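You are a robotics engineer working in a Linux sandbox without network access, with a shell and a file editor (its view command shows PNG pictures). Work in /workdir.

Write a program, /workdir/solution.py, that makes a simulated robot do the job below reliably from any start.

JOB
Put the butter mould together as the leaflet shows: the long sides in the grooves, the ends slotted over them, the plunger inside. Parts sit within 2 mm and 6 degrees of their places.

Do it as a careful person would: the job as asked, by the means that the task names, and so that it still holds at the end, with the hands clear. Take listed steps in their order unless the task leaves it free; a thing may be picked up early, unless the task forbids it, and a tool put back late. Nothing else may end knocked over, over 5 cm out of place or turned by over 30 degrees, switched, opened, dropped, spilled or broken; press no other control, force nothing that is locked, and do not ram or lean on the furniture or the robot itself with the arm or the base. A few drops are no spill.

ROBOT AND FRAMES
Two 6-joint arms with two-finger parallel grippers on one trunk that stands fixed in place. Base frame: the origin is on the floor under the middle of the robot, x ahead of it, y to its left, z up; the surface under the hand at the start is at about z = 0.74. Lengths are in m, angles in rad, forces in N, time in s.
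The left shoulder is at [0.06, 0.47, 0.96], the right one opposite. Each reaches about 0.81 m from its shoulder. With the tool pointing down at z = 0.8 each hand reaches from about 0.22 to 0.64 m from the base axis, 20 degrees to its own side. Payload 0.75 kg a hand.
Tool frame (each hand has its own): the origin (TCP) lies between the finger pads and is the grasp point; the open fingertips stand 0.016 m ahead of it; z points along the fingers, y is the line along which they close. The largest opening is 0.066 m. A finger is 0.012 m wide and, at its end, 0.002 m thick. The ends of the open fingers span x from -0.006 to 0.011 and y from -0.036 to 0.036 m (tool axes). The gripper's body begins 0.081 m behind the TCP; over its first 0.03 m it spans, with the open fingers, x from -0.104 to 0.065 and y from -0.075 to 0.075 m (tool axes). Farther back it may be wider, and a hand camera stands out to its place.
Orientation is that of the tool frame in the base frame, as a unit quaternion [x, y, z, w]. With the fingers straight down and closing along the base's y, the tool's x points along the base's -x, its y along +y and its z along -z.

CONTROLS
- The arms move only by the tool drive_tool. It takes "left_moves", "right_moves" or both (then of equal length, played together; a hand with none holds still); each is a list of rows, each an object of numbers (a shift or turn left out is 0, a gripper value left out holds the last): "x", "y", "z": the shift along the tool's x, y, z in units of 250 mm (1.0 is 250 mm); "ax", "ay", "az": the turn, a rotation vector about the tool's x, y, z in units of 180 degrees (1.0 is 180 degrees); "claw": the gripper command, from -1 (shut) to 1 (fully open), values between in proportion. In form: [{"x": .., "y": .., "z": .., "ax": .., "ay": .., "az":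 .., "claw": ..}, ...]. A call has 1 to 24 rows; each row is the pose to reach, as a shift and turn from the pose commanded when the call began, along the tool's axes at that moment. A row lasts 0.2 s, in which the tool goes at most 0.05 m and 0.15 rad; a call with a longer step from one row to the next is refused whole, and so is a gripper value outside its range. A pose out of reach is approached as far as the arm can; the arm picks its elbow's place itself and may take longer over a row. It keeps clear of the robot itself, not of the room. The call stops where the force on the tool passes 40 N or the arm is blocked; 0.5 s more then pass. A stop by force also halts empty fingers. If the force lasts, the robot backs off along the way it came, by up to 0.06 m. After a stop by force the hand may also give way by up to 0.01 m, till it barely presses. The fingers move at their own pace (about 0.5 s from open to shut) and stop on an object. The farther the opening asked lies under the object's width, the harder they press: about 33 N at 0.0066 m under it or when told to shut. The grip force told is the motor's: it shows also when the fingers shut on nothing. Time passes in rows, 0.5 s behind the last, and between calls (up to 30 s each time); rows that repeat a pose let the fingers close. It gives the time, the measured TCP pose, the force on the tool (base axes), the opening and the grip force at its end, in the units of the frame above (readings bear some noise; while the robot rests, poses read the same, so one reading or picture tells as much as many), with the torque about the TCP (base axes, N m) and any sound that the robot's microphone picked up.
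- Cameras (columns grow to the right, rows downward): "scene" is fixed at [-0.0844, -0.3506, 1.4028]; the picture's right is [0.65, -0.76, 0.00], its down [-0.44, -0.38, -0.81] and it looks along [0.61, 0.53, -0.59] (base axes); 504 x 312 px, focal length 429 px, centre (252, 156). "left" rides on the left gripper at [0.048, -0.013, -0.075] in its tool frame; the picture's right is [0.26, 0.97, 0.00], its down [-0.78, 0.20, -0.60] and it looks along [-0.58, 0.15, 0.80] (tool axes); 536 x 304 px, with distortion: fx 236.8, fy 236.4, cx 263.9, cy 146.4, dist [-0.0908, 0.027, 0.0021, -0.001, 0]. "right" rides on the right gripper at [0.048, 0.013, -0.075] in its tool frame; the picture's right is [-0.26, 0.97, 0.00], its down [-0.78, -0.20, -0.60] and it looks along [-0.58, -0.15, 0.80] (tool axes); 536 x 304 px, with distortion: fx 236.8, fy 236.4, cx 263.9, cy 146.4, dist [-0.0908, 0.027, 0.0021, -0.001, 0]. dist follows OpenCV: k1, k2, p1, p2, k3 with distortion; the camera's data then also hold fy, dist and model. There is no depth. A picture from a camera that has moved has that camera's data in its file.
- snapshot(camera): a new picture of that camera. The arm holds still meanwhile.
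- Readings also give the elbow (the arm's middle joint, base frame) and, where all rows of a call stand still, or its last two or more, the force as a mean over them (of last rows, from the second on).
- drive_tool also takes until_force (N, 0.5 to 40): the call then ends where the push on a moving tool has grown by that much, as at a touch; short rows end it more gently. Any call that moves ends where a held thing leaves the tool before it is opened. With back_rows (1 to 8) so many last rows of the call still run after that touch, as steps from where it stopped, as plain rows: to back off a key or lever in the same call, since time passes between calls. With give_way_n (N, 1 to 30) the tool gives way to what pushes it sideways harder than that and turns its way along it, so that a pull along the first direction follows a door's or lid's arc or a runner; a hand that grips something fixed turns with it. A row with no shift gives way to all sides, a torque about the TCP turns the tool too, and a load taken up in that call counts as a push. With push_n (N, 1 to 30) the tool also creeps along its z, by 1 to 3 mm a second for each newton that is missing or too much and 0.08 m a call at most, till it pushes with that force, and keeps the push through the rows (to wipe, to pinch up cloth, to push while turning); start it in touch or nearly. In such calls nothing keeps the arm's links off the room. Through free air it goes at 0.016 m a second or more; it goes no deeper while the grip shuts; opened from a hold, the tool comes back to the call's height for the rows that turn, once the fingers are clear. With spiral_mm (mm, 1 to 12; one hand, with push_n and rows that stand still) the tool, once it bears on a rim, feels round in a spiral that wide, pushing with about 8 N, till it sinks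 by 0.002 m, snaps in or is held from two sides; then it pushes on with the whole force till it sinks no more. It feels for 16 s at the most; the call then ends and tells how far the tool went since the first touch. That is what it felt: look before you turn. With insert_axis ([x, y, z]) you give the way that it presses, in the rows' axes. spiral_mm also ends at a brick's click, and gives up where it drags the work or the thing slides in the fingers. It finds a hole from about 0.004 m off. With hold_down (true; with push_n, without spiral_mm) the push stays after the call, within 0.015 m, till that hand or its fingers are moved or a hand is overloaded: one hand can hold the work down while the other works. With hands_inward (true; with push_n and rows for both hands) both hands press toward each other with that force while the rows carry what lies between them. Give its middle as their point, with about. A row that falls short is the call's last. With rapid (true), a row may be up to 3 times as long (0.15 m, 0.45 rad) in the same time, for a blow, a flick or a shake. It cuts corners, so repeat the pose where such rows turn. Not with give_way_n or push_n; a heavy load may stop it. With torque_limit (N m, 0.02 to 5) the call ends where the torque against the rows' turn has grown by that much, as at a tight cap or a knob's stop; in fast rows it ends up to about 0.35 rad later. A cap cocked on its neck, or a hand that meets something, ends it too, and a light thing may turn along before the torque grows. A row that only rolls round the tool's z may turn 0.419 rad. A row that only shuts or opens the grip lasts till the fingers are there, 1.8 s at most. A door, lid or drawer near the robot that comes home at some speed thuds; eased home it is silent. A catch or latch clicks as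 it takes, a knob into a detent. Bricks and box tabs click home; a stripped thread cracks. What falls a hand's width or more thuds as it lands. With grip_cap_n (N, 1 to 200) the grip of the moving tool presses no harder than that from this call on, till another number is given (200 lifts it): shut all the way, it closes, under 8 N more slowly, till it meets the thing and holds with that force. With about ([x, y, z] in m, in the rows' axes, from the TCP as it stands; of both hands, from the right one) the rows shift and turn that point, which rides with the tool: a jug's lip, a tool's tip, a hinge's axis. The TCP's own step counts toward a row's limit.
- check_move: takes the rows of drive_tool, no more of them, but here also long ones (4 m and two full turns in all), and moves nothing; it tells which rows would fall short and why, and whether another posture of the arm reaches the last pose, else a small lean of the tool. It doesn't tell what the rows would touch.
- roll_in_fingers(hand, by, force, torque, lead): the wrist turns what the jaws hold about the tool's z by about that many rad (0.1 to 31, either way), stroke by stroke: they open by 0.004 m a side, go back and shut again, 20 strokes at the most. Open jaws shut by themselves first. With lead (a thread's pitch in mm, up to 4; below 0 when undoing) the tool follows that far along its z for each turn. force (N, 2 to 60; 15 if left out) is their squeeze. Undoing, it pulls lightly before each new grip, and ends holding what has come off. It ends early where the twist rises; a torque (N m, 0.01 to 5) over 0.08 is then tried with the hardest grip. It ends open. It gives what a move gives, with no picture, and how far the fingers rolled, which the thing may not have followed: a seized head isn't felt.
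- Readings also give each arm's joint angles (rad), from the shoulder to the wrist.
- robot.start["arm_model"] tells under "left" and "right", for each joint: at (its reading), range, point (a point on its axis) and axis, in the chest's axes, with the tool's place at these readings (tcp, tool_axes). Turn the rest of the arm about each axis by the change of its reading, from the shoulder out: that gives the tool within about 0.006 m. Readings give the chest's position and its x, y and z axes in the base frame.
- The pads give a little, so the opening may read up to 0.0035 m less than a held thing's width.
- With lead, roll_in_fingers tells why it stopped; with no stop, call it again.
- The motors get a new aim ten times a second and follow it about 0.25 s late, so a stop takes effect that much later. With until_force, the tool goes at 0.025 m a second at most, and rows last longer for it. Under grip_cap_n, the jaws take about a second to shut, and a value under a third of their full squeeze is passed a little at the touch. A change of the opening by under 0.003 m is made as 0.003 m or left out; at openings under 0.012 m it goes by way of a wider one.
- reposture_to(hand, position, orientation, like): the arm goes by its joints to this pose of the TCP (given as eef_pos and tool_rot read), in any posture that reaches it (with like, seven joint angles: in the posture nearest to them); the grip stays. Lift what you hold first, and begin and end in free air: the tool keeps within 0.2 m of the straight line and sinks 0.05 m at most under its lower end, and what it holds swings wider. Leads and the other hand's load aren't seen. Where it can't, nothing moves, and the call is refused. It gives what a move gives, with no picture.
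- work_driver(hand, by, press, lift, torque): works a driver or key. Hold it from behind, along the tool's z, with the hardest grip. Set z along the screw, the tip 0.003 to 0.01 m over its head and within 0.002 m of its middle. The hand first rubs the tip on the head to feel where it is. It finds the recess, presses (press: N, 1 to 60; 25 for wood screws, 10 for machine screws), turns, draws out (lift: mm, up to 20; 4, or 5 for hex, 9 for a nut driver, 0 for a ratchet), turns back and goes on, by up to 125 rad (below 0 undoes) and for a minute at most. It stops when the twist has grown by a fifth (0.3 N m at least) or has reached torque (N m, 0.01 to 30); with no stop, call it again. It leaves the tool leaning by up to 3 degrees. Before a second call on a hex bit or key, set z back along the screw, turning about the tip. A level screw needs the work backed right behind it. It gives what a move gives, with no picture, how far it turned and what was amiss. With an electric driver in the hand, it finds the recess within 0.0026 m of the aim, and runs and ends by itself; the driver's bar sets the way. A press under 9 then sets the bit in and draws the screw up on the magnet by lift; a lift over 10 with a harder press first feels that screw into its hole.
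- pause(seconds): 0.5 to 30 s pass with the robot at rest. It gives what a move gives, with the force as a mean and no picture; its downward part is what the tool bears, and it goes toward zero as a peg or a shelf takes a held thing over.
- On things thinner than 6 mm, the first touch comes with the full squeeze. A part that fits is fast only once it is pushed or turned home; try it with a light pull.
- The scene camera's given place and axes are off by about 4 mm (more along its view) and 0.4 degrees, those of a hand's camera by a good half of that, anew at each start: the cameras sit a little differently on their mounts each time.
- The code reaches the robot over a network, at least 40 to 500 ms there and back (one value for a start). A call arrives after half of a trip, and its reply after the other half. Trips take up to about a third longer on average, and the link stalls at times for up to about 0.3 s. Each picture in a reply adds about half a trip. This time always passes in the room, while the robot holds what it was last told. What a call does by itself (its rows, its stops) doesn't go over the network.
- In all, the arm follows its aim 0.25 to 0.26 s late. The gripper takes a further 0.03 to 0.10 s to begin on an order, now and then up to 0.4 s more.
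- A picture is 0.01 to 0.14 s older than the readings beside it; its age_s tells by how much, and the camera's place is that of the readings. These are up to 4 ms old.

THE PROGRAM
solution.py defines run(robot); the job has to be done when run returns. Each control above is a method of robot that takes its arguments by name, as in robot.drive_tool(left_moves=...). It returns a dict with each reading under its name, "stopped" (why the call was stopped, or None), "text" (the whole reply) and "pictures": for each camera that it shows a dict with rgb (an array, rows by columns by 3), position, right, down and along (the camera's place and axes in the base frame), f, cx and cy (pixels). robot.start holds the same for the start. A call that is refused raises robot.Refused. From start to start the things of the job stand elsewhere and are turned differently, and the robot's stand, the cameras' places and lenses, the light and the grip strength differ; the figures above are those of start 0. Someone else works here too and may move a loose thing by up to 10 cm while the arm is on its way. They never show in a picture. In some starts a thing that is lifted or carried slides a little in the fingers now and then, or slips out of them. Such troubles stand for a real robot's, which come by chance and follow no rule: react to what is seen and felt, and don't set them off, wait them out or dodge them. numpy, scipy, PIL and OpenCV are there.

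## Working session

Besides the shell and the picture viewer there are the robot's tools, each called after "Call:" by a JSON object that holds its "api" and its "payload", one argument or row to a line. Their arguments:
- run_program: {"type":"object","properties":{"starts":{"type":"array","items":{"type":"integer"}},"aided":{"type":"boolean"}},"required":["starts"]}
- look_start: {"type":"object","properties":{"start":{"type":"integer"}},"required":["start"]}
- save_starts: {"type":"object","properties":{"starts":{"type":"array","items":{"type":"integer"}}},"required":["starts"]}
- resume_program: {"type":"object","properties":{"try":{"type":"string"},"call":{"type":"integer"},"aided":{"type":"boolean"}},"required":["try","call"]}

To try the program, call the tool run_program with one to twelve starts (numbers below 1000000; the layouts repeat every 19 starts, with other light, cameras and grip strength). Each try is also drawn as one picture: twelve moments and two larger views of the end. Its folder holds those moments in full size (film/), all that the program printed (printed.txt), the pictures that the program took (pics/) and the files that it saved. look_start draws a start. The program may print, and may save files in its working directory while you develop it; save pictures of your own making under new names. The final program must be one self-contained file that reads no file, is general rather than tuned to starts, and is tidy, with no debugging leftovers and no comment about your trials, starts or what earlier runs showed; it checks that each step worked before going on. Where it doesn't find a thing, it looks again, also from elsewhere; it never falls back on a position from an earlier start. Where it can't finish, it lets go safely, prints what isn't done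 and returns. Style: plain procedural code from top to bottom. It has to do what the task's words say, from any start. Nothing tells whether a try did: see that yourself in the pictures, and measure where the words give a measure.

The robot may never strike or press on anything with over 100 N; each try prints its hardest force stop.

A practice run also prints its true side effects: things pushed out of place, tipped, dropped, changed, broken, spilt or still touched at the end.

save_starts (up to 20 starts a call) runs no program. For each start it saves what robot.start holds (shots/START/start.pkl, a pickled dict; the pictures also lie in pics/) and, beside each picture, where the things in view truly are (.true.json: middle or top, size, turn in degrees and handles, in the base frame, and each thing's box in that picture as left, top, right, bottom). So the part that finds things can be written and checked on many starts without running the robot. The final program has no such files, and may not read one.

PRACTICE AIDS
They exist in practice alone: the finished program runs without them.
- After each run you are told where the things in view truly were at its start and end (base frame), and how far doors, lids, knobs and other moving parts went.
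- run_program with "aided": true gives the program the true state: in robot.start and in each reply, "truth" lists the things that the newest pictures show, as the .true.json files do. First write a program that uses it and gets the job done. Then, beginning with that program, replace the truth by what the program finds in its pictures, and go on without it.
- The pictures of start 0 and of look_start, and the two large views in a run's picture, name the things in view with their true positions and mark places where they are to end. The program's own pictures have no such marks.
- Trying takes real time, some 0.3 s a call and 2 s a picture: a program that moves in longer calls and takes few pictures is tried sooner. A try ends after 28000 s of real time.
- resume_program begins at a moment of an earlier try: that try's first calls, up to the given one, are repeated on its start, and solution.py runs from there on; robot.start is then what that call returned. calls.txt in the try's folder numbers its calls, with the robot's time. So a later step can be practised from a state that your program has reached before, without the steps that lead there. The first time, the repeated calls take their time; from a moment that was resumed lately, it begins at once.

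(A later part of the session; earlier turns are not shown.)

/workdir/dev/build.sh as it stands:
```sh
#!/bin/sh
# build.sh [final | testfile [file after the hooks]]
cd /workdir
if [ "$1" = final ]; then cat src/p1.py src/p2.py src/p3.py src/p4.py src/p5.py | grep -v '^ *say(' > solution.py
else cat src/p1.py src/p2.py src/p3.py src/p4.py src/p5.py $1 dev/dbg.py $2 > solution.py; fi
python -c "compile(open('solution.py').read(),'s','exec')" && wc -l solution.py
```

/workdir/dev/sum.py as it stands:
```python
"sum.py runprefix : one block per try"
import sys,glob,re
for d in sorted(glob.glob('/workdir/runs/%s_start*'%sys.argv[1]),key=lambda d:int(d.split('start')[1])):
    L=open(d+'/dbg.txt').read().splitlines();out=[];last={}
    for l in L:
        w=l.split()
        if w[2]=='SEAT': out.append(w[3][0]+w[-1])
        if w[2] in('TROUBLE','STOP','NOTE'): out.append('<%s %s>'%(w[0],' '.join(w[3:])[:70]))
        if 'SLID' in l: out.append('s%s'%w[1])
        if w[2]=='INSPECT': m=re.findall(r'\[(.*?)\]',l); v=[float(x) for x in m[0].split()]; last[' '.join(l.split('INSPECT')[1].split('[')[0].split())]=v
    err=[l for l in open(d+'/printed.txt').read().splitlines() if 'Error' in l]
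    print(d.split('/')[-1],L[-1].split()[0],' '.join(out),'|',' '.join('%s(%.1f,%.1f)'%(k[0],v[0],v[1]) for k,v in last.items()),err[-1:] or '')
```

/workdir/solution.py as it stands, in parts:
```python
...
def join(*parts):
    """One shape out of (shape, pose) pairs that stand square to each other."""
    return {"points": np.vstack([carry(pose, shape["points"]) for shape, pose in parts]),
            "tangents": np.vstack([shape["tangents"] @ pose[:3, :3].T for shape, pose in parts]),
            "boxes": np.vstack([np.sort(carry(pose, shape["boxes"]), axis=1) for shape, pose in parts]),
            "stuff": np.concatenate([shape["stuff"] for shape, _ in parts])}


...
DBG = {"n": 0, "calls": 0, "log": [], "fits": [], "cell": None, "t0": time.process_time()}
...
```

```bash
cd /workdir && rm -rf dev/src_055 && cp -r src dev/src_055 && dev/build.sh final && cat > dev/style.py <<'E'
import ast,re,builtins
s=open('/workdir/solution.py').read(); t=ast.parse(s)
for i,l in enumerate(s.splitlines(),1):
    if len(l)>120: print('long',i,len(l))
    if re.search(r'\b(say|fmt|truth\w*|open|pickle|DBG)\(|truth|pickle',l): print('dbg',i,l)
    if l.rstrip()!=l: print('trail',i)
top={}
for n in t.body:
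    if isinstance(n,ast.FunctionDef): top[n.name]=top.get(n.name,0)+1
    elif isinstance(n,ast.Assign):
        for x in ast.walk(n.targets[0]):
            if isinstance(x,ast.Name): top[x.id]=top.get(x.id,0)+1
    elif isinstance(n,(ast.Import,ast.ImportFrom)):
        for a in n.names: top[a.asname or a.name]=1
loads={x.id for x in ast.walk(t) if isinstance(x,ast.Name) and isinstance(x.ctx,ast.Load)}
print('unused',[k for k in top if k not in loads],'dups',[k for k,v in top.items() if v>1])
for f in ast.walk(t):
    if isinstance(f,ast.FunctionDef):
        st={x.id for x in ast.walk(f) if isinstance(x,ast.Name) and isinstance(x.ctx,ast.Store)}|{a.arg for a in f.args.args}
        ld={x.id for x in ast.walk(f) if isinstance(x,ast.Name) and isinstance(x.ctx,ast.Load)}
        u=st-ld-{'_'}
        if u: print('unused local',f.name,u)
allst={x.id for x in ast.walk(t) if isinstance(x,ast.Name) and isinstance(x.ctx,ast.Store)}|{a.arg for a in ast.walk(t) if isinstance(a,ast.arg)}|{f.name for f in ast.walk(t) if isinstance(f,ast.FunctionDef)}|set(top)|set(dir(builtins))|{h.name for h in ast.walk(t) if isinstance(h,ast.ExceptHandler)}
print('undefined',loads-allst)
E
python dev/style.py; grep -n "#" solution.py | cut -c1-170
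```

```text
1991 solution.py
unused ['run'] dups []
undefined set()
21:# ---------------------------------------------------------------- poses
80:# ---------------------------------------------------------------- shapes of the things
183:# The plunger's knob, a short cylinder with a domed top, as points on its surface.
188:# One finger as convex hulls in the tool frame, y counted outward from its pad.
220:# ---------------------------------------------------------------- pictures
353:# ---------------------------------------------------------------- fitting a shape's edges
355:# How light, warmth and yellowness change across an edge from one stuff to another.
410:    # The place itself comes from linear light, in which blur doesn't shift an edge.
450:# ---------------------------------------------------------------- finding a shape by its colours
527:# ---------------------------------------------------------------- finding a shape by its edges, where colour fails
562:# ---------------------------------------------------------------- the arms
569:# What an arm's readings are off by: each joint's fixed offset, each joint's play (which changes with the posture),
570:# and the camera's mount. The last six belong to the thing that the arm is measuring itself against.
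746:# ---------------------------------------------------------------- what is where
847:# ---------------------------------------------------------------- looking
1155:# ---------------------------------------------------------------- choosing a grip
1159:# What the fingers span when they take a part from its top, and from its side.
1161:# Where the base or a draining block is held to draw it: middle, width and gripping height of the strip between a
1162:# groove and the outer side, or of the long side that stands in that groove.
1247:# ---------------------------------------------------------------- handling the things
1544:# ---------------------------------------------------------------- putting the mould together
1549:# How far above its place a part meets what it goes into, and below which height it is caught in there.
1552:# Between which heights an end's notches and the long sides' notches run into each other.
1554:# How far a part may be out of line before it is lowered: along it, across it, and turned.
1557:# Between which heights a part is measured again on its way down: an end just before its notches engage.
1561:# The aim for one attempt after the other: along the part, outward from the shoulder, and across it. A long side
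1562:# that rests on its groove's far end tips and so shows it; one that doesn't tip is aimed farther out.
1567:# From which sides the mould is inspected, at first and on a second look; the first two views that show it count.
1569:# How much farther ahead than they are an inspection sees the parts.
```

```bash
cd /workdir && cp solution.py dev/final_056.py && md5sum solution.py
```

```text
f1067b5bf84e47a043dfeca9e37b3969  solution.py
```

Call:
{"api": "run_program", "payload": {
  "starts": [212,213,214,215,216,217,218,219,220,221,222,223]
}}

```text
start 212: the program ran to its end; ended at 634 s after 332 calls; force stops 0; side effects: none; picture: runs/056_start212/film.png
truly, at the start (base frame, m): butter mould base middle [0.459, 0.114, 0.751], turned 48.0 degrees; long mould side middle [0.496, 0.619, 0.778], turned 18.0 degrees; short mould end middle [0.655, -0.172, 0.774], turned -39.0 degrees; long mould side middle [0.514, 0.566, 0.778], turned 18.0 degrees; short mould end middle [0.62, -0.216, 0.774], turned -39.0 degrees; butter mould plunger middle [0.595, 0.422, 0.783], turned -9.0 degrees; burnt flame crown middle [0.46, -0.64, 0.747], turned -90.0 degrees; pan support middle [0.6, -0.56, 0.759], turned -90.0 degrees; new flame crown middle [0.5, -0.43, 0.747], turned -90.0 degrees
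truly, at the end (base frame, m): butter mould base middle [0.458, 0.114, 0.751], turned 48.0 degrees; long mould side middle [0.433, 0.137, 0.785], turned -132.0 degrees; short mould end middle [0.421, 0.074, 0.788], turned 138.0 degrees; long mould side middle [0.482, 0.092, 0.785], turned -132.0 degrees; short mould end middle [0.495, 0.156, 0.788], turned 138.0 degrees; butter mould plunger middle [0.458, 0.115, 0.805], turned -132.0 degrees; knurled brass nut middle [0.46, -0.55, 0.746], turned -90.0 degrees; new flame crown middle [0.5, -0.43, 0.747], turned -90.0 degrees; burnt flame crown middle [0.46, -0.64, 0.747], turned -90.0 degrees; pan support middle [0.6, -0.56, 0.759], turned -90.0 degrees; enamel burner cap middle [0.64, -0.42, 0.744], turned -90.0 degrees
The mould is together.

start 213: the program ran to its end; ended at 558 s after 311 calls; force stops 0; side effects: none; picture: runs/056_start213/film.png
truly, at the start (base frame, m): butter mould base middle [0.506, 0.12, 0.751], turned -179.0 degrees; long mould side middle [0.567, 0.561, 0.778], turned -13.0 degrees; short mould end middle [0.606, -0.138, 0.774], turned -13.0 degrees; long mould side middle [0.555, 0.506, 0.778], turned -13.0 degrees; short mould end middle [0.594, -0.193, 0.774], turned -13.0 degrees; butter mould plunger middle [0.609, 0.353, 0.783], turned -101.0 degrees; burnt flame crown middle [0.56, -0.64, 0.747], turned -90.0 degrees; draining block middle [0.561, 0.534, 0.75], turned -103.0 degrees
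truly, at the end (base frame, m): butter mould base middle [0.461, 0.156, 0.751], turned -179.0 degrees; long mould side middle [0.462, 0.123, 0.785], turned 1.0 degrees; short mould end middle [0.406, 0.155, 0.788], turned -88.0 degrees; long mould side middle [0.461, 0.189, 0.785], turned 1.0 degrees; short mould end middle [0.517, 0.158, 0.789], turned -89.0 degrees; butter mould plunger middle [0.462, 0.155, 0.805], turned -179.0 degrees; knurled brass nut middle [0.56, -0.55, 0.746], turned -90.0 degrees; new flame crown middle [0.6, -0.43, 0.747], turned -90.0 degrees; burnt flame crown middle [0.56, -0.64, 0.747], turned -90.0 degrees
The mould is together.

start 214: the program ran to its end; ended at 667 s after 333 calls; force stops 0; side effects: none; picture: runs/056_start214/film.png
truly, at the start (base frame, m): butter mould base middle [0.536, 0.156, 0.751], turned -108.0 degrees; long mould side middle [0.557, 0.538, 0.778], turned 29.0 degrees; short mould end middle [0.603, -0.221, 0.774], turned -13.0 degrees; long mould side middle [0.584, 0.489, 0.778], turned 29.0 degrees; short mould end middle [0.591, -0.276, 0.774], turned -13.0 degrees; butter mould plunger middle [0.535, 0.386, 0.783], turned 3.0 degrees; draining block middle [0.597, -0.249, 0.75], turned -103.0 degrees; new flame crown middle [0.55, -0.48, 0.747], turned -90.0 degrees; draining block middle [0.571, 0.513, 0.75], turned -61.0 degrees
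truly, at the end (base frame, m): butter mould base middle [0.505, 0.175, 0.751], turned -108.0 degrees; long mould side middle [0.473, 0.185, 0.785], turned -108.0 degrees; short mould end middle [0.488, 0.123, 0.788], turned 162.0 degrees; long mould side middle [0.537, 0.165, 0.785], turned -108.0 degrees; short mould end middle [0.522, 0.228, 0.788], turned 162.0 degrees; butter mould plunger middle [0.505, 0.175, 0.805], turned 72.0 degrees; new flame crown middle [0.55, -0.48, 0.747], turned -90.0 degrees; knurled brass nut middle [0.51, -0.6, 0.746], turned -90.0 degrees; draining block middle [0.571, 0.513, 0.75], turned -61.0 degrees; draining block middle [0.596, -0.25, 0.75], turned -103.0 degrees; pan support middle [0.65, -0.61, 0.759], turned -90.0 degrees; enamel burner cap middle [0.69, -0.47, 0.744], turned -90.0 degrees
The mould is together.

start 215: the program ran to its end; ended at 486 s after 246 calls; force stops 0; side effects: none; picture: runs/056_start215/film.png
truly, at the start (base frame, m): butter mould base middle [0.525, 0.199, 0.751], turned -125.0 degrees; long mould side middle [0.45, 0.672, 0.778], turned -27.0 degrees; short mould end middle [0.459, 0.014, 0.774], turned -7.0 degrees; long mould side middle [0.424, 0.622, 0.778], turned -27.0 degrees; short mould end middle [0.453, -0.041, 0.774], turned -7.0 degrees; butter mould plunger middle [0.483, 0.459, 0.783], turned 157.0 degrees; draining block middle [0.456, -0.013, 0.75], turned -97.0 degrees
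truly, at the end (base frame, m): butter mould base middle [0.525, 0.199, 0.751], turned -125.0 degrees; long mould side middle [0.551, 0.179, 0.785], turned 55.0 degrees; short mould end middle [0.492, 0.154, 0.788], turned -35.0 degrees; long mould side middle [0.497, 0.218, 0.785], turned 55.0 degrees; short mould end middle [0.556, 0.244, 0.788], turned 145.0 degrees; butter mould plunger middle [0.525, 0.198, 0.805], turned 55.0 degrees; draining block middle [0.436, 0.645, 0.75], turned -117.0 degrees
The mould is together.

start 216: the program ran to its end; ended at 542 s after 305 calls; force stops 0; side effects: none; picture: runs/056_start216/film.png
truly, at the start (base frame, m): butter mould base middle [0.492, 0.083, 0.751], turned -16.0 degrees; long mould side middle [0.585, 0.498, 0.778], turned 39.0 degrees; short mould end middle [0.561, -0.131, 0.774], turned -7.0 degrees; long mould side middle [0.62, 0.455, 0.778], turned 39.0 degrees; short mould end middle [0.554, -0.187, 0.774], turned -7.0 degrees; butter mould plunger middle [0.511, 0.23, 0.783], turned -9.0 degrees; draining block middle [0.558, -0.159, 0.75], turned -97.0 degrees
truly, at the end (base frame, m): butter mould base middle [0.414, 0.118, 0.751], turned -15.0 degrees; long mould side middle [0.422, 0.15, 0.785], turned -15.0 degrees; short mould end middle [0.36, 0.133, 0.789], turned 75.0 degrees; long mould side middle [0.405, 0.086, 0.785], turned -15.0 degrees; short mould end middle [0.467, 0.104, 0.789], turned 75.0 degrees; butter mould plunger middle [0.413, 0.119, 0.805], turned -15.0 degrees; new flame crown middle [0.55, -0.48, 0.747], turned -90.0 degrees; knurled brass nut middle [0.51, -0.6, 0.746], turned -90.0 degrees; burnt flame crown middle [0.51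, -0.69, 0.747], turned -90.0 degrees; pan support middle [0.65, -0.61, 0.759], turned -90.0 degrees; enamel burner cap middle [0.69, -0.47, 0.744], turned -90.0 degrees
The mould is together.

start 217: the program ran to its end; ended at 592 s after 336 calls; force stops 0; side effects: none; picture: runs/056_start217/film.png
truly, at the start (base frame, m): butter mould base middle [0.484, 0.12, 0.751], turned -153.0 degrees; long mould side middle [0.539, 0.702, 0.778], turned -17.0 degrees; short mould end middle [0.618, -0.075, 0.774], turned -2.0 degrees; long mould side middle [0.522, 0.648, 0.778], turned -17.0 degrees; short mould end middle [0.616, -0.131, 0.774], turned -2.0 degrees; butter mould plunger middle [0.458, 0.489, 0.783], turned 179.0 degrees; new flame crown middle [0.5, -0.33, 0.747], turned -90.0 degrees; draining block middle [0.617, -0.103, 0.75], turned -92.0 degrees; knurled brass nut middle [0.46, -0.45, 0.746], turned -90.0 degrees
truly, at the end (base frame, m): butter mould base middle [0.415, 0.066, 0.751], turned -153.0 degrees; long mould side middle [0.429, 0.037, 0.785], turned 27.0 degrees; short mould end middle [0.365, 0.041, 0.788], turned -63.0 degrees; long mould side middle [0.399, 0.096, 0.785], turned 27.0 degrees; short mould end middle [0.463, 0.091, 0.788], turned 117.0 degrees; butter mould plunger middle [0.414, 0.066, 0.805], turned 27.0 degrees; knurled brass nut middle [0.46, -0.45, 0.746], turned -90.0 degrees; burnt flame crown middle [0.46, -0.54, 0.747], turned -90.0 degrees; new flame crown middle [0.5, -0.33, 0.747], turned -90.0 degrees; pan support middle [0.6, -0.46, 0.759], turned -90.0 degrees; enamel burner cap middle [0.64, -0.32, 0.744], turned -90.0 degrees
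Trouble: the base has moved
The mould is together.

start 218: the program ran to its end; ended at 1011 s after 561 calls; force stops 0; side effects: none; picture: runs/056_start218/film.png
truly, at the start (base frame, m): butter mould base middle [0.489, 0.155, 0.751], turned 54.0 degrees; long mould side middle [0.425, 0.592, 0.778], turned 20.0 degrees; short mould end middle [0.537, -0.049, 0.774], turned -24.0 degrees; long mould side middle [0.444, 0.539, 0.778], turned 20.0 degrees; short mould end middle [0.515, -0.101, 0.774], turned -24.0 degrees; butter mould plunger middle [0.519, 0.343, 0.783], turned 169.0 degrees; draining block middle [0.526, -0.075, 0.75], turned -114.0 degrees; new flame crown middle [0.5, -0.33, 0.747], turned -90.0 degrees
truly, at the end (base frame, m): butter mould base middle [0.487, 0.158, 0.751], turned 56.0 degrees; long mould side middle [0.459, 0.177, 0.785], turned -124.0 degrees; short mould end middle [0.455, 0.113, 0.788], turned -34.0 degrees; long mould side middle [0.514, 0.14, 0.785], turned -124.0 degrees; short mould end middle [0.517, 0.203, 0.788], turned 146.0 degrees; butter mould plunger middle [0.486, 0.158, 0.805], turned -124.0 degrees; knurled brass nut middle [0.46, -0.45, 0.746], turned -90.0 degrees; burnt flame crown middle [0.46, -0.54, 0.747], turned -90.0 degrees; new flame crown middle [0.5, -0.33, 0.747], turned -90.0 degrees; pan support middle [0.6, -0.46, 0.759], turned -90.0 degrees; enamel burner cap middle [0.64, -0.32, 0.744], turned -90.0 degrees
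Trouble: the long 1 didn't go in
Trouble: the long 2 didn't go in
The mould is together.

start 219: the program ran to its end; ended at 508 s after 295 calls; force stops 0; side effects: none; picture: runs/056_start219/film.png
truly, at the start (base frame, m): butter mould base middle [0.496, 0.063, 0.751], turned -146.0 degrees; long mould side middle [0.527, 0.551, 0.778], turned -23.0 degrees; short mould end middle [0.567, -0.191, 0.774], turned 27.0 degrees; long mould side middle [0.505, 0.5, 0.778], turned -23.0 degrees; short mould end middle [0.593, -0.24, 0.774], turned 27.0 degrees; butter mould plunger middle [0.535, 0.374, 0.783], turned -118.0 degrees; draining block middle [0.516, 0.525, 0.75], turned -113.0 degrees; draining block middle [0.58, -0.215, 0.75], turned -63.0 degrees
truly, at the end (base frame, m): butter mould base middle [0.438, 0.113, 0.751], turned -145.0 degrees; long mould side middle [0.457, 0.086, 0.785], turned 35.0 degrees; short mould end middle [0.393, 0.081, 0.788], turned 125.0 degrees; long mould side middle [0.419, 0.14, 0.785], turned 35.0 degrees; short mould end middle [0.483, 0.145, 0.788], turned 125.0 degrees; butter mould plunger middle [0.437, 0.114, 0.805], turned -145.0 degrees; knurled brass nut middle [0.46, -0.55, 0.746], turned -90.0 degrees; new flame crown middle [0.5, -0.43, 0.747], turned -90.0 degrees; draining block middle [0.516, 0.525, 0.75], turned -113.0 degrees; burnt flame crown middle [0.46, -0.64, 0.747], turned -90.0 degrees; pan support middle [0.6, -0.56, 0.759], turned -90.0 degrees; enamel burner cap middle [0.64, -0.42, 0.744], turned -90.0 degrees; draining block middle [0.58, -0.215, 0.75], turned -63.0 degrees
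Trouble: the base has moved
The mould is together.

start 220: the program ran to its end; ended at 593 s after 314 calls; force stops 0; side effects: none; picture: runs/056_start220/film.png
truly, at the start (base frame, m): butter mould base middle [0.52, 0.123, 0.751], turned -150.0 degrees; long mould side middle [0.534, 0.541, 0.778], turned 15.0 degrees; short mould end middle [0.631, -0.07, 0.774], turned -24.0 degrees; long mould side middle [0.549, 0.487, 0.778], turned 15.0 degrees; short mould end middle [0.608, -0.121, 0.774], turned -24.0 degrees; butter mould plunger middle [0.549, 0.365, 0.783], turned 3.0 degrees; draining block middle [0.62, -0.096, 0.75], turned -114.0 degrees
truly, at the end (base frame, m): butter mould base middle [0.483, 0.15, 0.751], turned -150.0 degrees; long mould side middle [0.466, 0.179, 0.785], turned 30.0 degrees; short mould end middle [0.436, 0.122, 0.788], turned 120.0 degrees; long mould side middle [0.5, 0.121, 0.785], turned 30.0 degrees; short mould end middle [0.531, 0.178, 0.788], turned 120.0 degrees; butter mould plunger middle [0.483, 0.149, 0.805], turned 31.0 degrees; knurled brass nut middle [0.46, -0.55, 0.746], turned -90.0 degrees; new flame crown middle [0.5, -0.43, 0.747], turned -90.0 degrees; burnt flame crown middle [0.46, -0.64, 0.747], turned -90.0 degrees; pan support middle [0.6, -0.56, 0.759], turned -90.0 degrees; enamel burner cap middle [0.64, -0.42, 0.744], turned -90.0 degrees
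The mould is together.

start 221: the program ran to its end; ended at 598 s after 334 calls; force stops 0; side effects: none; picture: runs/056_start221/film.png
truly, at the start (base frame, m): butter mould base middle [0.52, 0.154, 0.751], turned 99.0 degrees; long mould side middle [0.473, 0.693, 0.778], turned 6.0 degrees; short mould end middle [0.478, -0.038, 0.774], turned 7.0 degrees; long mould side middle [0.48, 0.637, 0.778], turned 6.0 degrees; short mould end middle [0.484, -0.094, 0.774], turned 7.0 degrees; butter mould plunger middle [0.515, 0.467, 0.783], turned -138.0 degrees; draining block middle [0.481, -0.066, 0.75], turned -83.0 degrees; knurled brass nut middle [0.46, -0.45, 0.746], turned -90.0 degrees; enamel burner cap middle [0.64, -0.32, 0.744], turned -90.0 degrees
truly, at the end (base frame, m): butter mould base middle [0.481, 0.181, 0.751], turned 99.0 degrees; long mould side middle [0.448, 0.175, 0.785], turned -81.0 degrees; short mould end middle [0.471, 0.235, 0.789], turned -171.0 degrees; long mould side middle [0.513, 0.185, 0.785], turned -81.0 degrees; short mould end middle [0.489, 0.126, 0.788], turned -171.0 degrees; butter mould plunger middle [0.48, 0.18, 0.805], turned -81.0 degrees; knurled brass nut middle [0.46, -0.45, 0.746], turned -90.0 degrees; burnt flame crown middle [0.46, -0.54, 0.747], turned -90.0 degrees; new flame crown middle [0.5, -0.33, 0.747], turned -90.0 degrees; pan support middle [0.6, -0.46, 0.759], turned -90.0 degrees; enamel burner cap middle [0.64, -0.32, 0.744], turned -90.0 degrees
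The mould is together.

start 222: the program ran to its end; ended at 505 s after 293 calls; force stops 0; side effects: none; picture: runs/056_start222/film.png
truly, at the start (base frame, m): butter mould base middle [0.511, 0.136, 0.751], turned 108.0 degrees; long mould side middle [0.57, 0.561, 0.778], turned 3.0 degrees; short mould end middle [0.421, -0.092, 0.774], turned 20.0 degrees; long mould side middle [0.573, 0.505, 0.778], turned 3.0 degrees; short mould end middle [0.44, -0.144, 0.774], turned 20.0 degrees; butter mould plunger middle [0.521, 0.329, 0.783], turned -73.0 degrees; draining block middle [0.431, -0.118, 0.75], turned -70.0 degrees; new flame crown middle [0.5, -0.43, 0.747], turned -90.0 degrees; draining block middle [0.572, 0.533, 0.75], turned -87.0 degrees; enamel burner cap middle [0.64, -0.42, 0.744], turned -90.0 degrees; knurled brass nut middle [0.46, -0.55, 0.746], turned -90.0 degrees
truly, at the end (base frame, m): butter mould base middle [0.439, 0.134, 0.751], turned 109.0 degrees; long mould side middle [0.408, 0.122, 0.785], turned -71.0 degrees; short mould end middle [0.421, 0.185, 0.788], turned -161.0 degrees; long mould side middle [0.47, 0.144, 0.785], turned -71.0 degrees; short mould end middle [0.456, 0.081, 0.788], turned -161.0 degrees; butter mould plunger middle [0.438, 0.133, 0.805], turned -71.0 degrees; knurled brass nut middle [0.46, -0.55, 0.746], turned -90.0 degrees; new flame crown middle [0.5, -0.43, 0.747], turned -90.0 degrees; burnt flame crown middle [0.46, -0.64, 0.747], turned -90.0 degrees; pan support middle [0.6, -0.56, 0.759], turned -90.0 degrees; enamel burner cap middle [0.64, -0.42, 0.744], turned -90.0 degrees
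The mould is together.

start 223: the program ran to its end; ended at 627 s after 321 calls; force stops 0; side effects: none; picture: runs/056_start223/film.png
truly, at the start (base frame, m): butter mould base middle [0.543, 0.162, 0.751], turned 131.0 degrees; long mould side middle [0.606, 0.509, 0.778], turned -20.0 degrees; short mould end middle [0.587, -0.151, 0.774], turned -10.0 degrees; long mould side middle [0.587, 0.456, 0.778], turned -20.0 degrees; short mould end middle [0.578, -0.207, 0.774], turned -10.0 degrees; butter mould plunger middle [0.626, 0.355, 0.783], turned 26.0 degrees; draining block middle [0.582, -0.179, 0.75], turned -100.0 degrees; draining block middle [0.597, 0.482, 0.75], turned -110.0 degrees; new flame crown middle [0.55, -0.38, 0.747], turned -90.0 degrees
truly, at the end (base frame, m): butter mould base middle [0.459, 0.174, 0.751], turned 132.0 degrees; long mould side middle [0.435, 0.151, 0.785], turned -48.0 degrees; short mould end middle [0.422, 0.215, 0.788], turned -138.0 degrees; long mould side middle [0.484, 0.196, 0.785], turned -48.0 degrees; short mould end middle [0.497, 0.133, 0.788], turned -138.0 degrees; butter mould plunger middle [0.46, 0.174, 0.805], turned 132.0 degrees; knurled brass nut middle [0.51, -0.5, 0.746], turned -90.0 degrees; burnt flame crown middle [0.51, -0.59, 0.747], turned -90.0 degrees; new flame crown middle [0.55, -0.38, 0.747], turned -90.0 degrees; pan support middle [0.65, -0.51, 0.759], turned -90.0 degrees
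Trouble: the base has moved
Trouble: the left arm was stopped: stopped in row 5 (left hand): the held thing left the tool; the commanded pose is now the measured one
The mould is together.
```

```bash
cd /workdir && md5sum solution.py dev/final_056.py; ls runs/056_start212 runs/056_start212/pics | head -30; cat runs/056_start218/printed.txt
cat > dev/t_end.py <<'E'
"t_end.py file : rows 'start bx by yaw | x y z yaw of long, end, long, end, plunger'"
import sys, numpy as np
for l in open(sys.argv[1]):
    v=np.array(l.replace('|',' ').split(),float); s,b,yaw=int(v[0]),v[1:3],np.radians(v[3]); P=v[4:].reshape(5,4)
    R=np.array([[np.cos(yaw),-np.sin(yaw)],[np.sin(yaw),np.cos(yaw)]]); out=[];worst=0
    for k,p in zip('lelep',P):
        d=(p[:2]-b)@R
        d-= {'l':[0,33.1*np.sign(d[1])],'e':[55*np.sign(d[0]),0],'p':[0,0]}[k]
        dz=p[2]-{'l':785,'e':788.3,'p':805}[k]; a=(p[3]-v[3]-90*(k=='e')+90)%180-90
        out.append('%s %.1f (z%+.1f %+.0fdeg)'%(k,np.hypot(*d),dz,a)); worst=max(worst,np.linalg.norm([*d,dz]))
    print(s,'worst %.1f |'%worst,'  '.join(out))
E
cat > dev/end056.txt <<'E'
212 458 114 48 | 433 137 785 -132 | 421 74 788 138 | 482 92 785 -132 | 495 156 788 138 | 458 115 805 -132
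213 461 156 -179 | 462 123 785 1 | 406 155 788 -88 | 461 189 785 1 | 517 158 789 -89 | 462 155 805 -179
214 505 175 -108 | 473 185 785 -108 | 488 123 788 162 | 537 165 785 -108 | 522 228 788 162 | 505 175 805 72
215 525 199 -125 | 551 179 785 55 | 492 154 788 -35 | 497 218 785 55 | 556 244 788 145 | 525 198 805 55
216 414 118 -15 | 422 150 785 -15 | 360 133 789 75 | 405 86 785 -15 | 467 104 789 75 | 413 119 805 -15
217 415 66 -153 | 429 37 785 27 | 365 41 788 -63 | 399 96 785 27 | 463 91 788 117 | 414 66 805 27
218 487 158 56 | 459 177 785 -124 | 455 113 788 -34 | 514 140 785 -124 | 517 203 788 146 | 486 158 805 -124
219 438 113 -145 | 457 86 785 35 | 393 81 788 125 | 419 140 785 35 | 483 145 788 125 | 437 114 805 -145
220 483 150 -150 | 466 179 785 30 | 436 122 788 120 | 500 121 785 30 | 531 178 788 120 | 483 149 805 31
221 481 181 99 | 448 175 785 -81 | 471 235 789 -171 | 513 185 785 -81 | 489 126 788 -171 | 480 180 805 -81
222 439 134 109 | 408 122 785 -71 | 421 185 788 -161 | 470 144 785 -71 | 456 81 788 -161 | 438 133 805 -71
223 459 174 132 | 435 151 785 -48 | 422 215 788 -138 | 484 196 785 -48 | 497 133 788 -138 | 460 174 805 132
E
python dev/t_end.py dev/end056.txt
```

```text
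f1067b5bf84e47a043dfeca9e37b3969  solution.py
f1067b5bf84e47a043dfeca9e37b3969  dev/final_056.py
runs/056_start212:
calls.txt
film
film.png
pics
printed.txt
solution.py

runs/056_start212/pics:
000_left.json
000_left.png
000_right.json
000_right.png
000_scene.json
000_scene.png
006_scene.json
006_scene.png
009_right.json
009_right.png
014_left.json
014_left.png
017_left.json
017_left.png
019_left.json
019_left.png
022_left.json
022_left.png
024_left.json
024_left.png
027_left.json
Trouble: the long 1 didn't go in
Trouble: the long 2 didn't go in
The mould is together.
212 worst 1.2 | l 0.9 (z+0.0 +0deg)  e 0.9 (z-0.3 +0deg)  l 0.6 (z+0.0 +0deg)  e 1.1 (z-0.3 +0deg)  p 1.0 (z+0.0 +0deg)
213 worst 1.6 | l 0.4 (z+0.0 +0deg)  e 0.0 (z-0.3 +1deg)  l 0.6 (z+0.0 +0deg)  e 1.4 (z+0.7 +0deg)  p 1.4 (z+0.0 +0deg)
214 worst 0.8 | l 0.6 (z+0.0 +0deg)  e 0.3 (z-0.3 +0deg)  l 0.6 (z+0.0 +0deg)  e 0.7 (z-0.3 +0deg)  p 0.0 (z+0.0 +0deg)
215 worst 1.5 | l 1.5 (z+0.0 +0deg)  e 1.5 (z-0.3 +0deg)  l 0.9 (z+0.0 +0deg)  e 0.5 (z-0.3 +0deg)  p 1.0 (z+0.0 +0deg)
216 worst 1.4 | l 0.6 (z+0.0 +0deg)  e 1.2 (z+0.7 +0deg)  l 0.4 (z+0.0 +0deg)  e 0.3 (z+0.7 +0deg)  p 1.4 (z+0.0 +0deg)
217 worst 1.1 | l 1.1 (z+0.0 +0deg)  e 1.0 (z-0.3 +0deg)  l 1.1 (z+0.0 +0deg)  e 1.0 (z-0.3 +0deg)  p 1.0 (z+0.0 +0deg)
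218 worst 1.4 | l 0.7 (z+0.0 +0deg)  e 1.4 (z-0.3 +0deg)  l 0.7 (z+0.0 +0deg)  e 1.0 (z-0.3 +0deg)  p 1.0 (z+0.0 +0deg)
219 worst 1.4 | l 0.1 (z+0.0 +0deg)  e 0.5 (z-0.3 +0deg)  l 0.1 (z+0.0 +0deg)  e 0.5 (z-0.3 +0deg)  p 1.4 (z+0.0 +0deg)
220 worst 1.0 | l 0.6 (z+0.0 +0deg)  e 0.8 (z-0.3 +0deg)  l 0.6 (z+0.0 +0deg)  e 0.6 (z-0.3 +0deg)  p 1.0 (z+0.0 +1deg)
221 worst 1.6 | l 0.9 (z+0.0 +0deg)  e 1.4 (z+0.7 +0deg)  l 1.4 (z+0.0 +0deg)  e 0.9 (z-0.3 +0deg)  p 1.4 (z+0.0 +0deg)
222 worst 1.4 | l 1.3 (z+0.0 +0deg)  e 1.0 (z-0.3 +0deg)  l 0.8 (z+0.0 +0deg)  e 1.3 (z-0.3 +0deg)  p 1.4 (z+0.0 +0deg)
223 worst 1.2 | l 1.0 (z+0.0 +0deg)  e 0.2 (z-0.3 +0deg)  l 0.4 (z+0.0 +0deg)  e 1.2 (z-0.3 +0deg)  p 1.0 (z+0.0 +0deg)
```

View /workdir/runs/056_start218/film.png

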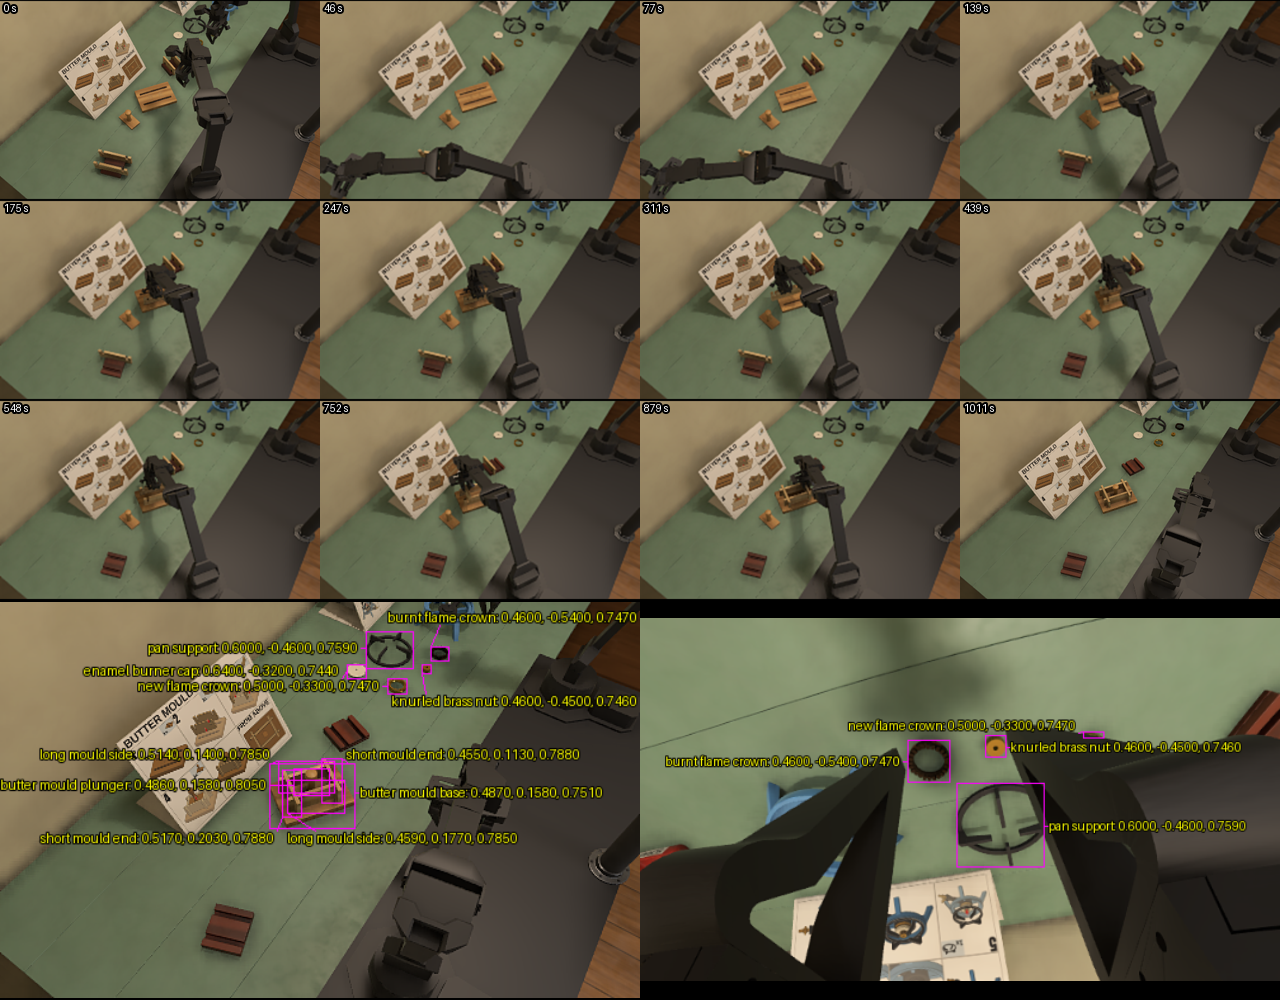

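```bash
cd /workdir && dev/build.sh
```

```text
2136 solution.py
```

Call:
{"api": "run_program", "payload": {
  "starts": [218],
  "aided": true
}}

```text
start 218: the program ran to its end; ended at 763 s after 385 calls; force stops 0; side effects: none; picture: runs/057_start218/film.png
truly, at the start (base frame, m): butter mould base middle [0.489, 0.155, 0.751], turned 54.0 degrees; long mould side middle [0.425, 0.592, 0.778], turned 20.0 degrees; short mould end middle [0.537, -0.049, 0.774], turned -24.0 degrees; long mould side middle [0.444, 0.539, 0.778], turned 20.0 degrees; short mould end middle [0.515, -0.101, 0.774], turned -24.0 degrees; butter mould plunger middle [0.519, 0.343, 0.783], turned 169.0 degrees; draining block middle [0.526, -0.075, 0.75], turned -114.0 degrees; new flame crown middle [0.5, -0.33, 0.747], turned -90.0 degrees
truly, at the end (base frame, m): butter mould base middle [0.483, 0.159, 0.751], turned 53.0 degrees; long mould side middle [0.456, 0.179, 0.785], turned -127.0 degrees; short mould end middle [0.449, 0.115, 0.788], turned -37.0 degrees; long mould side middle [0.509, 0.138, 0.785], turned -127.0 degrees; short mould end middle [0.516, 0.203, 0.788], turned 143.0 degrees; butter mould plunger middle [0.482, 0.16, 0.805], turned -127.0 degrees; knurled brass nut middle [0.46, -0.45, 0.746], turned -90.0 degrees; burnt flame crown middle [0.46, -0.54, 0.747], turned -90.0 degrees; new flame crown middle [0.5, -0.33, 0.747], turned -90.0 degrees; pan support middle [0.6, -0.46, 0.759], turned -90.0 degrees; enamel burner cap middle [0.64, -0.32, 0.744], turned -90.0 degrees
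The mould is together.
cpu 89 s, pictures 124
```

```bash
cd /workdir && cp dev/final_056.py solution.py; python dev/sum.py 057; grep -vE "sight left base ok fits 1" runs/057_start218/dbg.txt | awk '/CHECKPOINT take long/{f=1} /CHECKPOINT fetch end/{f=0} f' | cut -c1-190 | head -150
```

```text
057_start218 c385 <c32 found plunger [519.4 344.4 738.6 | -3.99 -1.46 -10.94]> sp20 l5.1 sp31 l6.4 sp35 l6.3 sp41 l-1.0 sp54 l1.2 sp77 sp78 e1.0 <c238 true up end 2 [-0.49 1.26 0. ]> e-0.8 p-1.1 <c368 true up plunger [-1.16 0.36 0. ]> | l(-1.0,-0.2) l(-1.3,-0.4) e(-0.2,0.8) e(-0.3,1.0) p(-0.4,0.4) 
c34 p14 CHECKPOINT take long 1
c36 p15 sight left long rack ok fits 1 m0.98 s258 z0.6 moved [-1.6 3.1 0.0 | -0.00 -0.00 -0.12]
c36 p15 part long 1 ok e0.97 s120 moved [0.1 0.1 0.0 | 0.04 0.00 0.06] true-est [ 2. -1.  0.] tilt 0
c36 p15 GRIP long 1 left [-20.0 0.0 42.0 | 0.00 180.00 0.00] at [423.3 593.0 748.0 | 0.00 -0.00 20.41]
c38 p16 sight left long rack ok fits 1 m0.96 s164 z0.7 moved [-0.1 0.4 0.0 | -0.00 -0.00 -0.31]
c40 p17 sight left long rack ok fits 1 m0.88 s186 z0.5 moved [-0.4 -0.1 0.0 | -0.00 -0.00 -0.02]
c42 p18 sight left long rack ok fits 1 m0.91 s198 z0.4 moved [-0.0 0.0 0.0 | -0.00 0.00 -0.01]
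c45 p19 part long 1 ok e0.94 s133 moved [0.1 0.2 0.3 | 0.47 -0.07 0.30] true-est [ 1. -2. -0.] tilt 1
c45 p19 CHECKPOINT fit_in long 1
c48 p20 part long 1 SLID(0.35/44) e0.94 s113 moved [-3.5 -0.3 -3.4 | -0.44 6.14 -0.07] true-est [-1.  0. -3.] tilt 6
c50 p21 part long 1 ok e0.92 s106 moved [-0.0 -0.1 -0.0 | -0.11 0.06 -0.04] true-est [-2.  1.  1.] tilt 1
c52 p22 part long 1 ok e0.92 s113 moved [0.0 -0.0 -0.0 | -0.08 0.03 -0.02] true-est [-4.  1.  1.] tilt 1
c52 p22 HOVER 0 [-1.59  1.29  8.43  0.54  0.29 -0.18]
c58 p23 part long 1 ok e0.92 s114 moved [0.0 -0.0 -0.0 | -0.07 0.06 -0.04] true-est [-4.  1.  1.] tilt 1
c58 p23 HOVER 5 [-0.2   0.89 10.83  0.49  0.2  -0.11]
c60 p24 part long 1 ok e0.91 s96 moved [0.0 0.1 -0.0 | 0.05 0.04 -0.08] true-est [-4.  0.  1.] tilt 1
c60 p24 HOVER 6 [-1.09 -0.42  8.57  0.07  0.11 -0.13]
c63 p25 part long 1 ok e0.93 s100 moved [0.0 0.0 -0.1 | 0.00 0.06 -0.06] true-est [-4.  1.  1.] tilt 1
c63 p25 HOVER 8 [-1.15  0.3   9.81  0.17 -0.02 -0.19]
c64 p25 DOWN 5.8 [ 0.12  0.06  7.03  0.2  -0.01 -0.22] [0.57 0.  ]
c65 p25 DOWN 1.8 [ 0.14  0.17  5.04  0.28 -0.06 -0.05] [0.57 0.  ]
c66 p25 DOWN -2.2 [-0.02  0.43  4.83  0.43 -0.   -0.05] [0.57 0.  ]
c68 p26 part long 1 ok e0.89 s90 moved [0.0 0.0 0.2 | -0.09 -0.13 -0.20] true-est [-4.  1.  1.] tilt 2
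c68 p26 END [-0.12 -0.49  4.99  0.2  -0.07 -0.1 ]
c68 p26 SEAT long 1 5.1
c70 p27 part long 1 ok e0.88 s95 moved [0.0 0.0 0.2 | -0.14 -0.12 -0.18] true-est [-4.  1.  1.] tilt 2
c72 p28 part long 1 ok e0.90 s102 moved [-0.0 -0.2 0.2 | -0.36 -0.11 -0.13] true-est [-5.  1.  1.] tilt 2
c72 p28 HOVER 0 [-0.01 -1.68  7.66 -0.13 -0.17  0.13]
c76 p29 part long 1 ok e0.89 s94 moved [0.0 -0.0 0.2 | -0.19 -0.11 -0.13] true-est [-4.  1.  2.] tilt 2
c76 p29 HOVER 3 [ 0.47 -0.62  8.48 -0.11 -0.11  0.03]
c78 p30 part long 1 ok e0.90 s96 moved [0.0 -0.0 0.2 | -0.18 -0.11 -0.13] true-est [-4.  1.  2.] tilt 2
c78 p30 HOVER 4 [-0.39  0.01  9.31  0.   -0.03  0.04]
c79 p30 DOWN 5.3 [ 0.92 -0.47  7.01 -0.01 -0.28  0.1 ] [0. 0.]
c80 p30 DOWN 1.3 [-0.   -0.48  3.61  0.24 -0.27  0.06] [-0.46  0.  ]
c81 p30 DOWN -2.7 [-0.47 -0.31  1.19  0.38 -0.22  0.13] [-0.46  0.  ]
c82 p30 DOWN -6.7 [-0.53 -0.23  1.19  0.38 -0.22  0.13] [-0.46  0.  ]
c84 p31 part long 1 SLID(0.69/68) e0.92 s97 moved [1.2 -0.2 1.6 | -0.12 -2.65 -0.21] true-est [-4.  1.  3.] tilt 3
c84 p31 END [ 0.86 -0.22  2.69  0.37 -2.84 -0.04]
c84 p31 SEAT long 1 6.4
c86 p32 part long 1 ok e0.92 s105 moved [0.1 0.0 -0.0 | 0.02 -0.01 -0.01] true-est [-4.  0.  1.] tilt 2
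c88 p33 part long 1 ok e0.92 s117 moved [0.0 -0.1 -0.0 | -0.10 -0.02 0.05] true-est [-4.  1.  1.] tilt 1
c88 p33 HOVER 0 [ 0.14  0.53 10.07  0.24  0.23 -0.29]
c90 p34 part long 1 ok e0.93 s117 moved [0.0 -0.1 -0.0 | -0.09 -0.02 0.06] true-est [-4.  0.  1.] tilt 1
c90 p34 HOVER 1 [ 0.77  0.61  9.85  0.23 -0.06 -0.04]
c94 p35 part long 1 SLID(0.42/72) e0.92 s112 moved [-1.0 0.1 -1.7 | -0.02 2.10 0.27] true-est [-5.  1. -0.] tilt 3
c94 p35 HOVER 4 [-1.97  1.89  9.35  0.09  2.36  0.34]
c97 p36 part long 1 ok e0.92 s97 moved [0.0 0.1 0.1 | 0.14 -0.05 -0.03] true-est [-5.  1.  1.] tilt 2
c97 p36 HOVER 6 [ 1.42 -0.19  7.95 -0.16 -0.03  0.01]
c99 p37 part long 1 ok e0.92 s98 moved [0.0 0.1 0.1 | 0.13 -0.06 -0.04] true-est [-6.  1.  1.] tilt 2
c99 p37 HOVER 7 [ 0.3  -0.09  8.86 -0.12  0.01  0.03]
c100 p37 DOWN 4.9 [ 1.28  0.55  5.56  0.09 -0.31 -0.04] [0. 0.]
c101 p37 DOWN 0.9 [ 1.22  0.63  5.46  0.09 -0.31 -0.04] [-0.64  0.  ]
c103 p38 part long 1 ok e0.92 s95 moved [0.0 0.1 0.0 | 0.14 -0.06 -0.06] true-est [-5.  1.  1.] tilt 1
c103 p38 END [ 1.63  0.08  5.91 -0.12 -0.3  -0.06]
c103 p38 SEAT long 1 6.3
c105 p39 part long 1 ok e0.94 s112 moved [0.0 0.1 0.1 | 0.10 -0.04 -0.05] true-est [-4.  1.  2.] tilt 2
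c107 p40 part long 1 ok e0.93 s116 moved [-0.0 0.0 0.1 | 0.07 -0.02 -0.05] true-est [-5.  1.  1.] tilt 1
c107 p40 HOVER 0 [ 0.22  1.35  9.95  0.22 -0.16  0.06]
c109 p41 part long 1 SLID(0.39/44) e0.92 s87 moved [-2.5 0.1 -2.5 | 0.09 4.43 -0.13] true-est [-5.  2. -1.] tilt 5
c109 p41 HOVER 1 [-2.89  0.6   6.67  0.19  4.74 -0.35]
c111 p42 part long 1 ok e0.94 s112 moved [0.0 0.1 -0.1 | 0.12 0.09 0.27] true-est [-5.  2.  1.] tilt 1
c111 p42 HOVER 2 [ 0.24  1.91 10.15  0.14 -0.11  0.5 ]
c113 p43 part long 1 ok e0.93 s94 moved [0.0 0.2 -0.1 | 0.21 0.10 0.21] true-est [-6.  2.  1.] tilt 1
c113 p43 HOVER 3 [ 0.41 -0.05 10.72  0.09  0.07 -0.1 ]
c114 p43 DOWN 6.7 [ 0.85  0.54  6.41  0.14 -0.07 -0.1 ] [0. 0.]
c115 p43 DOWN 2.7 [ 0.83  0.39  4.58  0.01 -0.27  0.14] [-0.43  0.  ]
c116 p43 DOWN -1.3 [-1.02  0.2   0.47  0.02 -0.26 -0.01] [-0.84  0.  ]
c117 p43 DOWN -5.3 [ 0.22  0.68 -1.65  0.18 -0.21 -0.1 ] [-0.33  0.  ]
c119 p44 part long 1 ok e0.90 s85 moved [0.0 0.1 0.3 | -0.11 -0.12 -0.21] true-est [-5.  2.  1.] tilt 2
c119 p44 END [ 0.11  0.3  -1.32  0.03 -0.21 -0.03]
c119 p44 SEAT long 1 -1.0
c122 p44 CHECKPOINT inspect
c127 p46 VIEW long 1 rise 0 0.83 [-0.34  0.18  0.14 -0.41 -0.46 -0.14]
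c127 p46 INSPECT long 1 [-0.34  0.18  0.14 -0.41 -0.46 -0.14] top 0.7 TRUE [-0.3  0.5  0. ] tilt 0
c127 p46 CHECKPOINT fetch long 2
c127 p46 CHECKPOINT take long 2
c129 p47 sight left long rack ok fits 1 m0.95 s141 z0.6 moved [-1.6 0.7 0.0 | -0.00 -0.00 -0.39]
c129 p47 part long 2 ok e0.97 s98 moved [-0.1 -0.1 0.2 | -0.07 -0.04 -0.01] true-est [ 4. -3. -0.] tilt 0
c129 p47 GRIP long 2 left [-20.0 0.0 42.0 | 0.00 180.00 0.00] at [440.1 540.7 748.0 | -0.00 -0.01 19.68]
c131 p48 sight left long rack ok fits 1 m0.95 s141 z0.7 moved [0.0 0.2 0.0 | -0.00 -0.00 0.08]
c133 p49 sight left long rack ok fits 1 m0.94 s180 z1.1 moved [-0.7 -0.0 0.0 | 0.00 -0.00 0.04]
c136 p50 part long 2 ok e0.92 s132 moved [0.5 0.3 0.4 | 0.25 -0.26 0.13] true-est [ 5. -2.  0.] tilt 1
c136 p50 CHECKPOINT fit_in long 2
c139 p51 part long 2 ok e0.92 s123 moved [-0.0 0.0 0.0 | 0.00 0.04 0.02] true-est [ 1. -4.  0.] tilt 1
c141 p52 part long 2 ok e0.89 s101 moved [-0.1 -0.0 0.1 | -0.01 0.05 -0.03] true-est [ 2. -4. -0.] tilt 1
c143 p53 part long 2 ok e0.91 s95 moved [-0.0 0.1 0.0 | 0.11 0.06 -0.03] true-est [ 2. -4. -0.] tilt 1
c143 p53 HOVER 0 [-1.31 -0.07 10.39 -0.2   0.01  0.26]
c146 p54 part long 2 SLID(0.41/46) e0.91 s95 moved [-2.8 0.1 -2.2 | 0.16 4.50 0.00] true-est [ 2. -4. -2.] tilt 5
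c146 p54 HOVER 2 [-3.72  0.47  6.85 -0.    4.66 -0.24]
c148 p55 part long 2 ok e0.93 s116 moved [0.0 0.2 -0.1 | 0.22 0.05 0.26] true-est [-0. -3. -1.] tilt 1
c148 p55 HOVER 3 [-0.59  1.33  9.64  0.46 -0.06  0.55]
c152 p56 part long 2 ok e0.92 s105 moved [0.0 0.2 -0.0 | 0.17 0.03 0.20] true-est [-1. -4. -1.] tilt 1
c152 p56 HOVER 6 [ 0.1  -0.43  9.58 -0.24 -0.23  0.38]
c153 p56 DOWN 5.6 [ 0.21 -0.15  5.65  0.06 -0.12  0.26] [0. 0.]
c154 p56 DOWN 1.6 [ 0.41 -0.01  2.5   0.11 -0.01  0.26] [0. 0.]
c155 p56 DOWN -2.4 [ 0.13  0.47 -0.19  0.22 -0.06  0.26] [0. 0.]
c156 p56 DOWN -6.4 [ 0.06  0.55 -0.29  0.22 -0.06  0.26] [0. 0.]
c158 p57 part long 2 ok e0.90 s90 moved [0.0 -0.2 0.5 | -0.03 -0.34 -0.32] true-est [-1. -4. -0.] tilt 1
c158 p57 END [-0.22 -0.12  1.07 -0.15  0.11  0.44]
c158 p57 SEAT long 2 1.2
c161 p57 CHECKPOINT inspect
c166 p59 VIEW long 1 rise 0 0.83 [-0.57 -0.35  0.57 -0.38 -0.4   0.  ]
c166 p59 INSPECT long 1 [-0.57 -0.35  0.57 -0.38 -0.4   0.  ] top 1.1 TRUE [-0.2 -0.3  0. ] tilt 0
c166 p59 VIEW long 2 rise 0 0.92 [-0.02  0.17  0.8  -0.31 -0.02  0.05]
c166 p59 INSPECT long 2 [-0.02  0.17  0.8  -0.31 -0.02  0.05] top 0.8 TRUE [1.  0.9 0. ] tilt 0
```

```bash
cd /workdir && cmp solution.py dev/final_056.py && echo same
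```

```text
same
```

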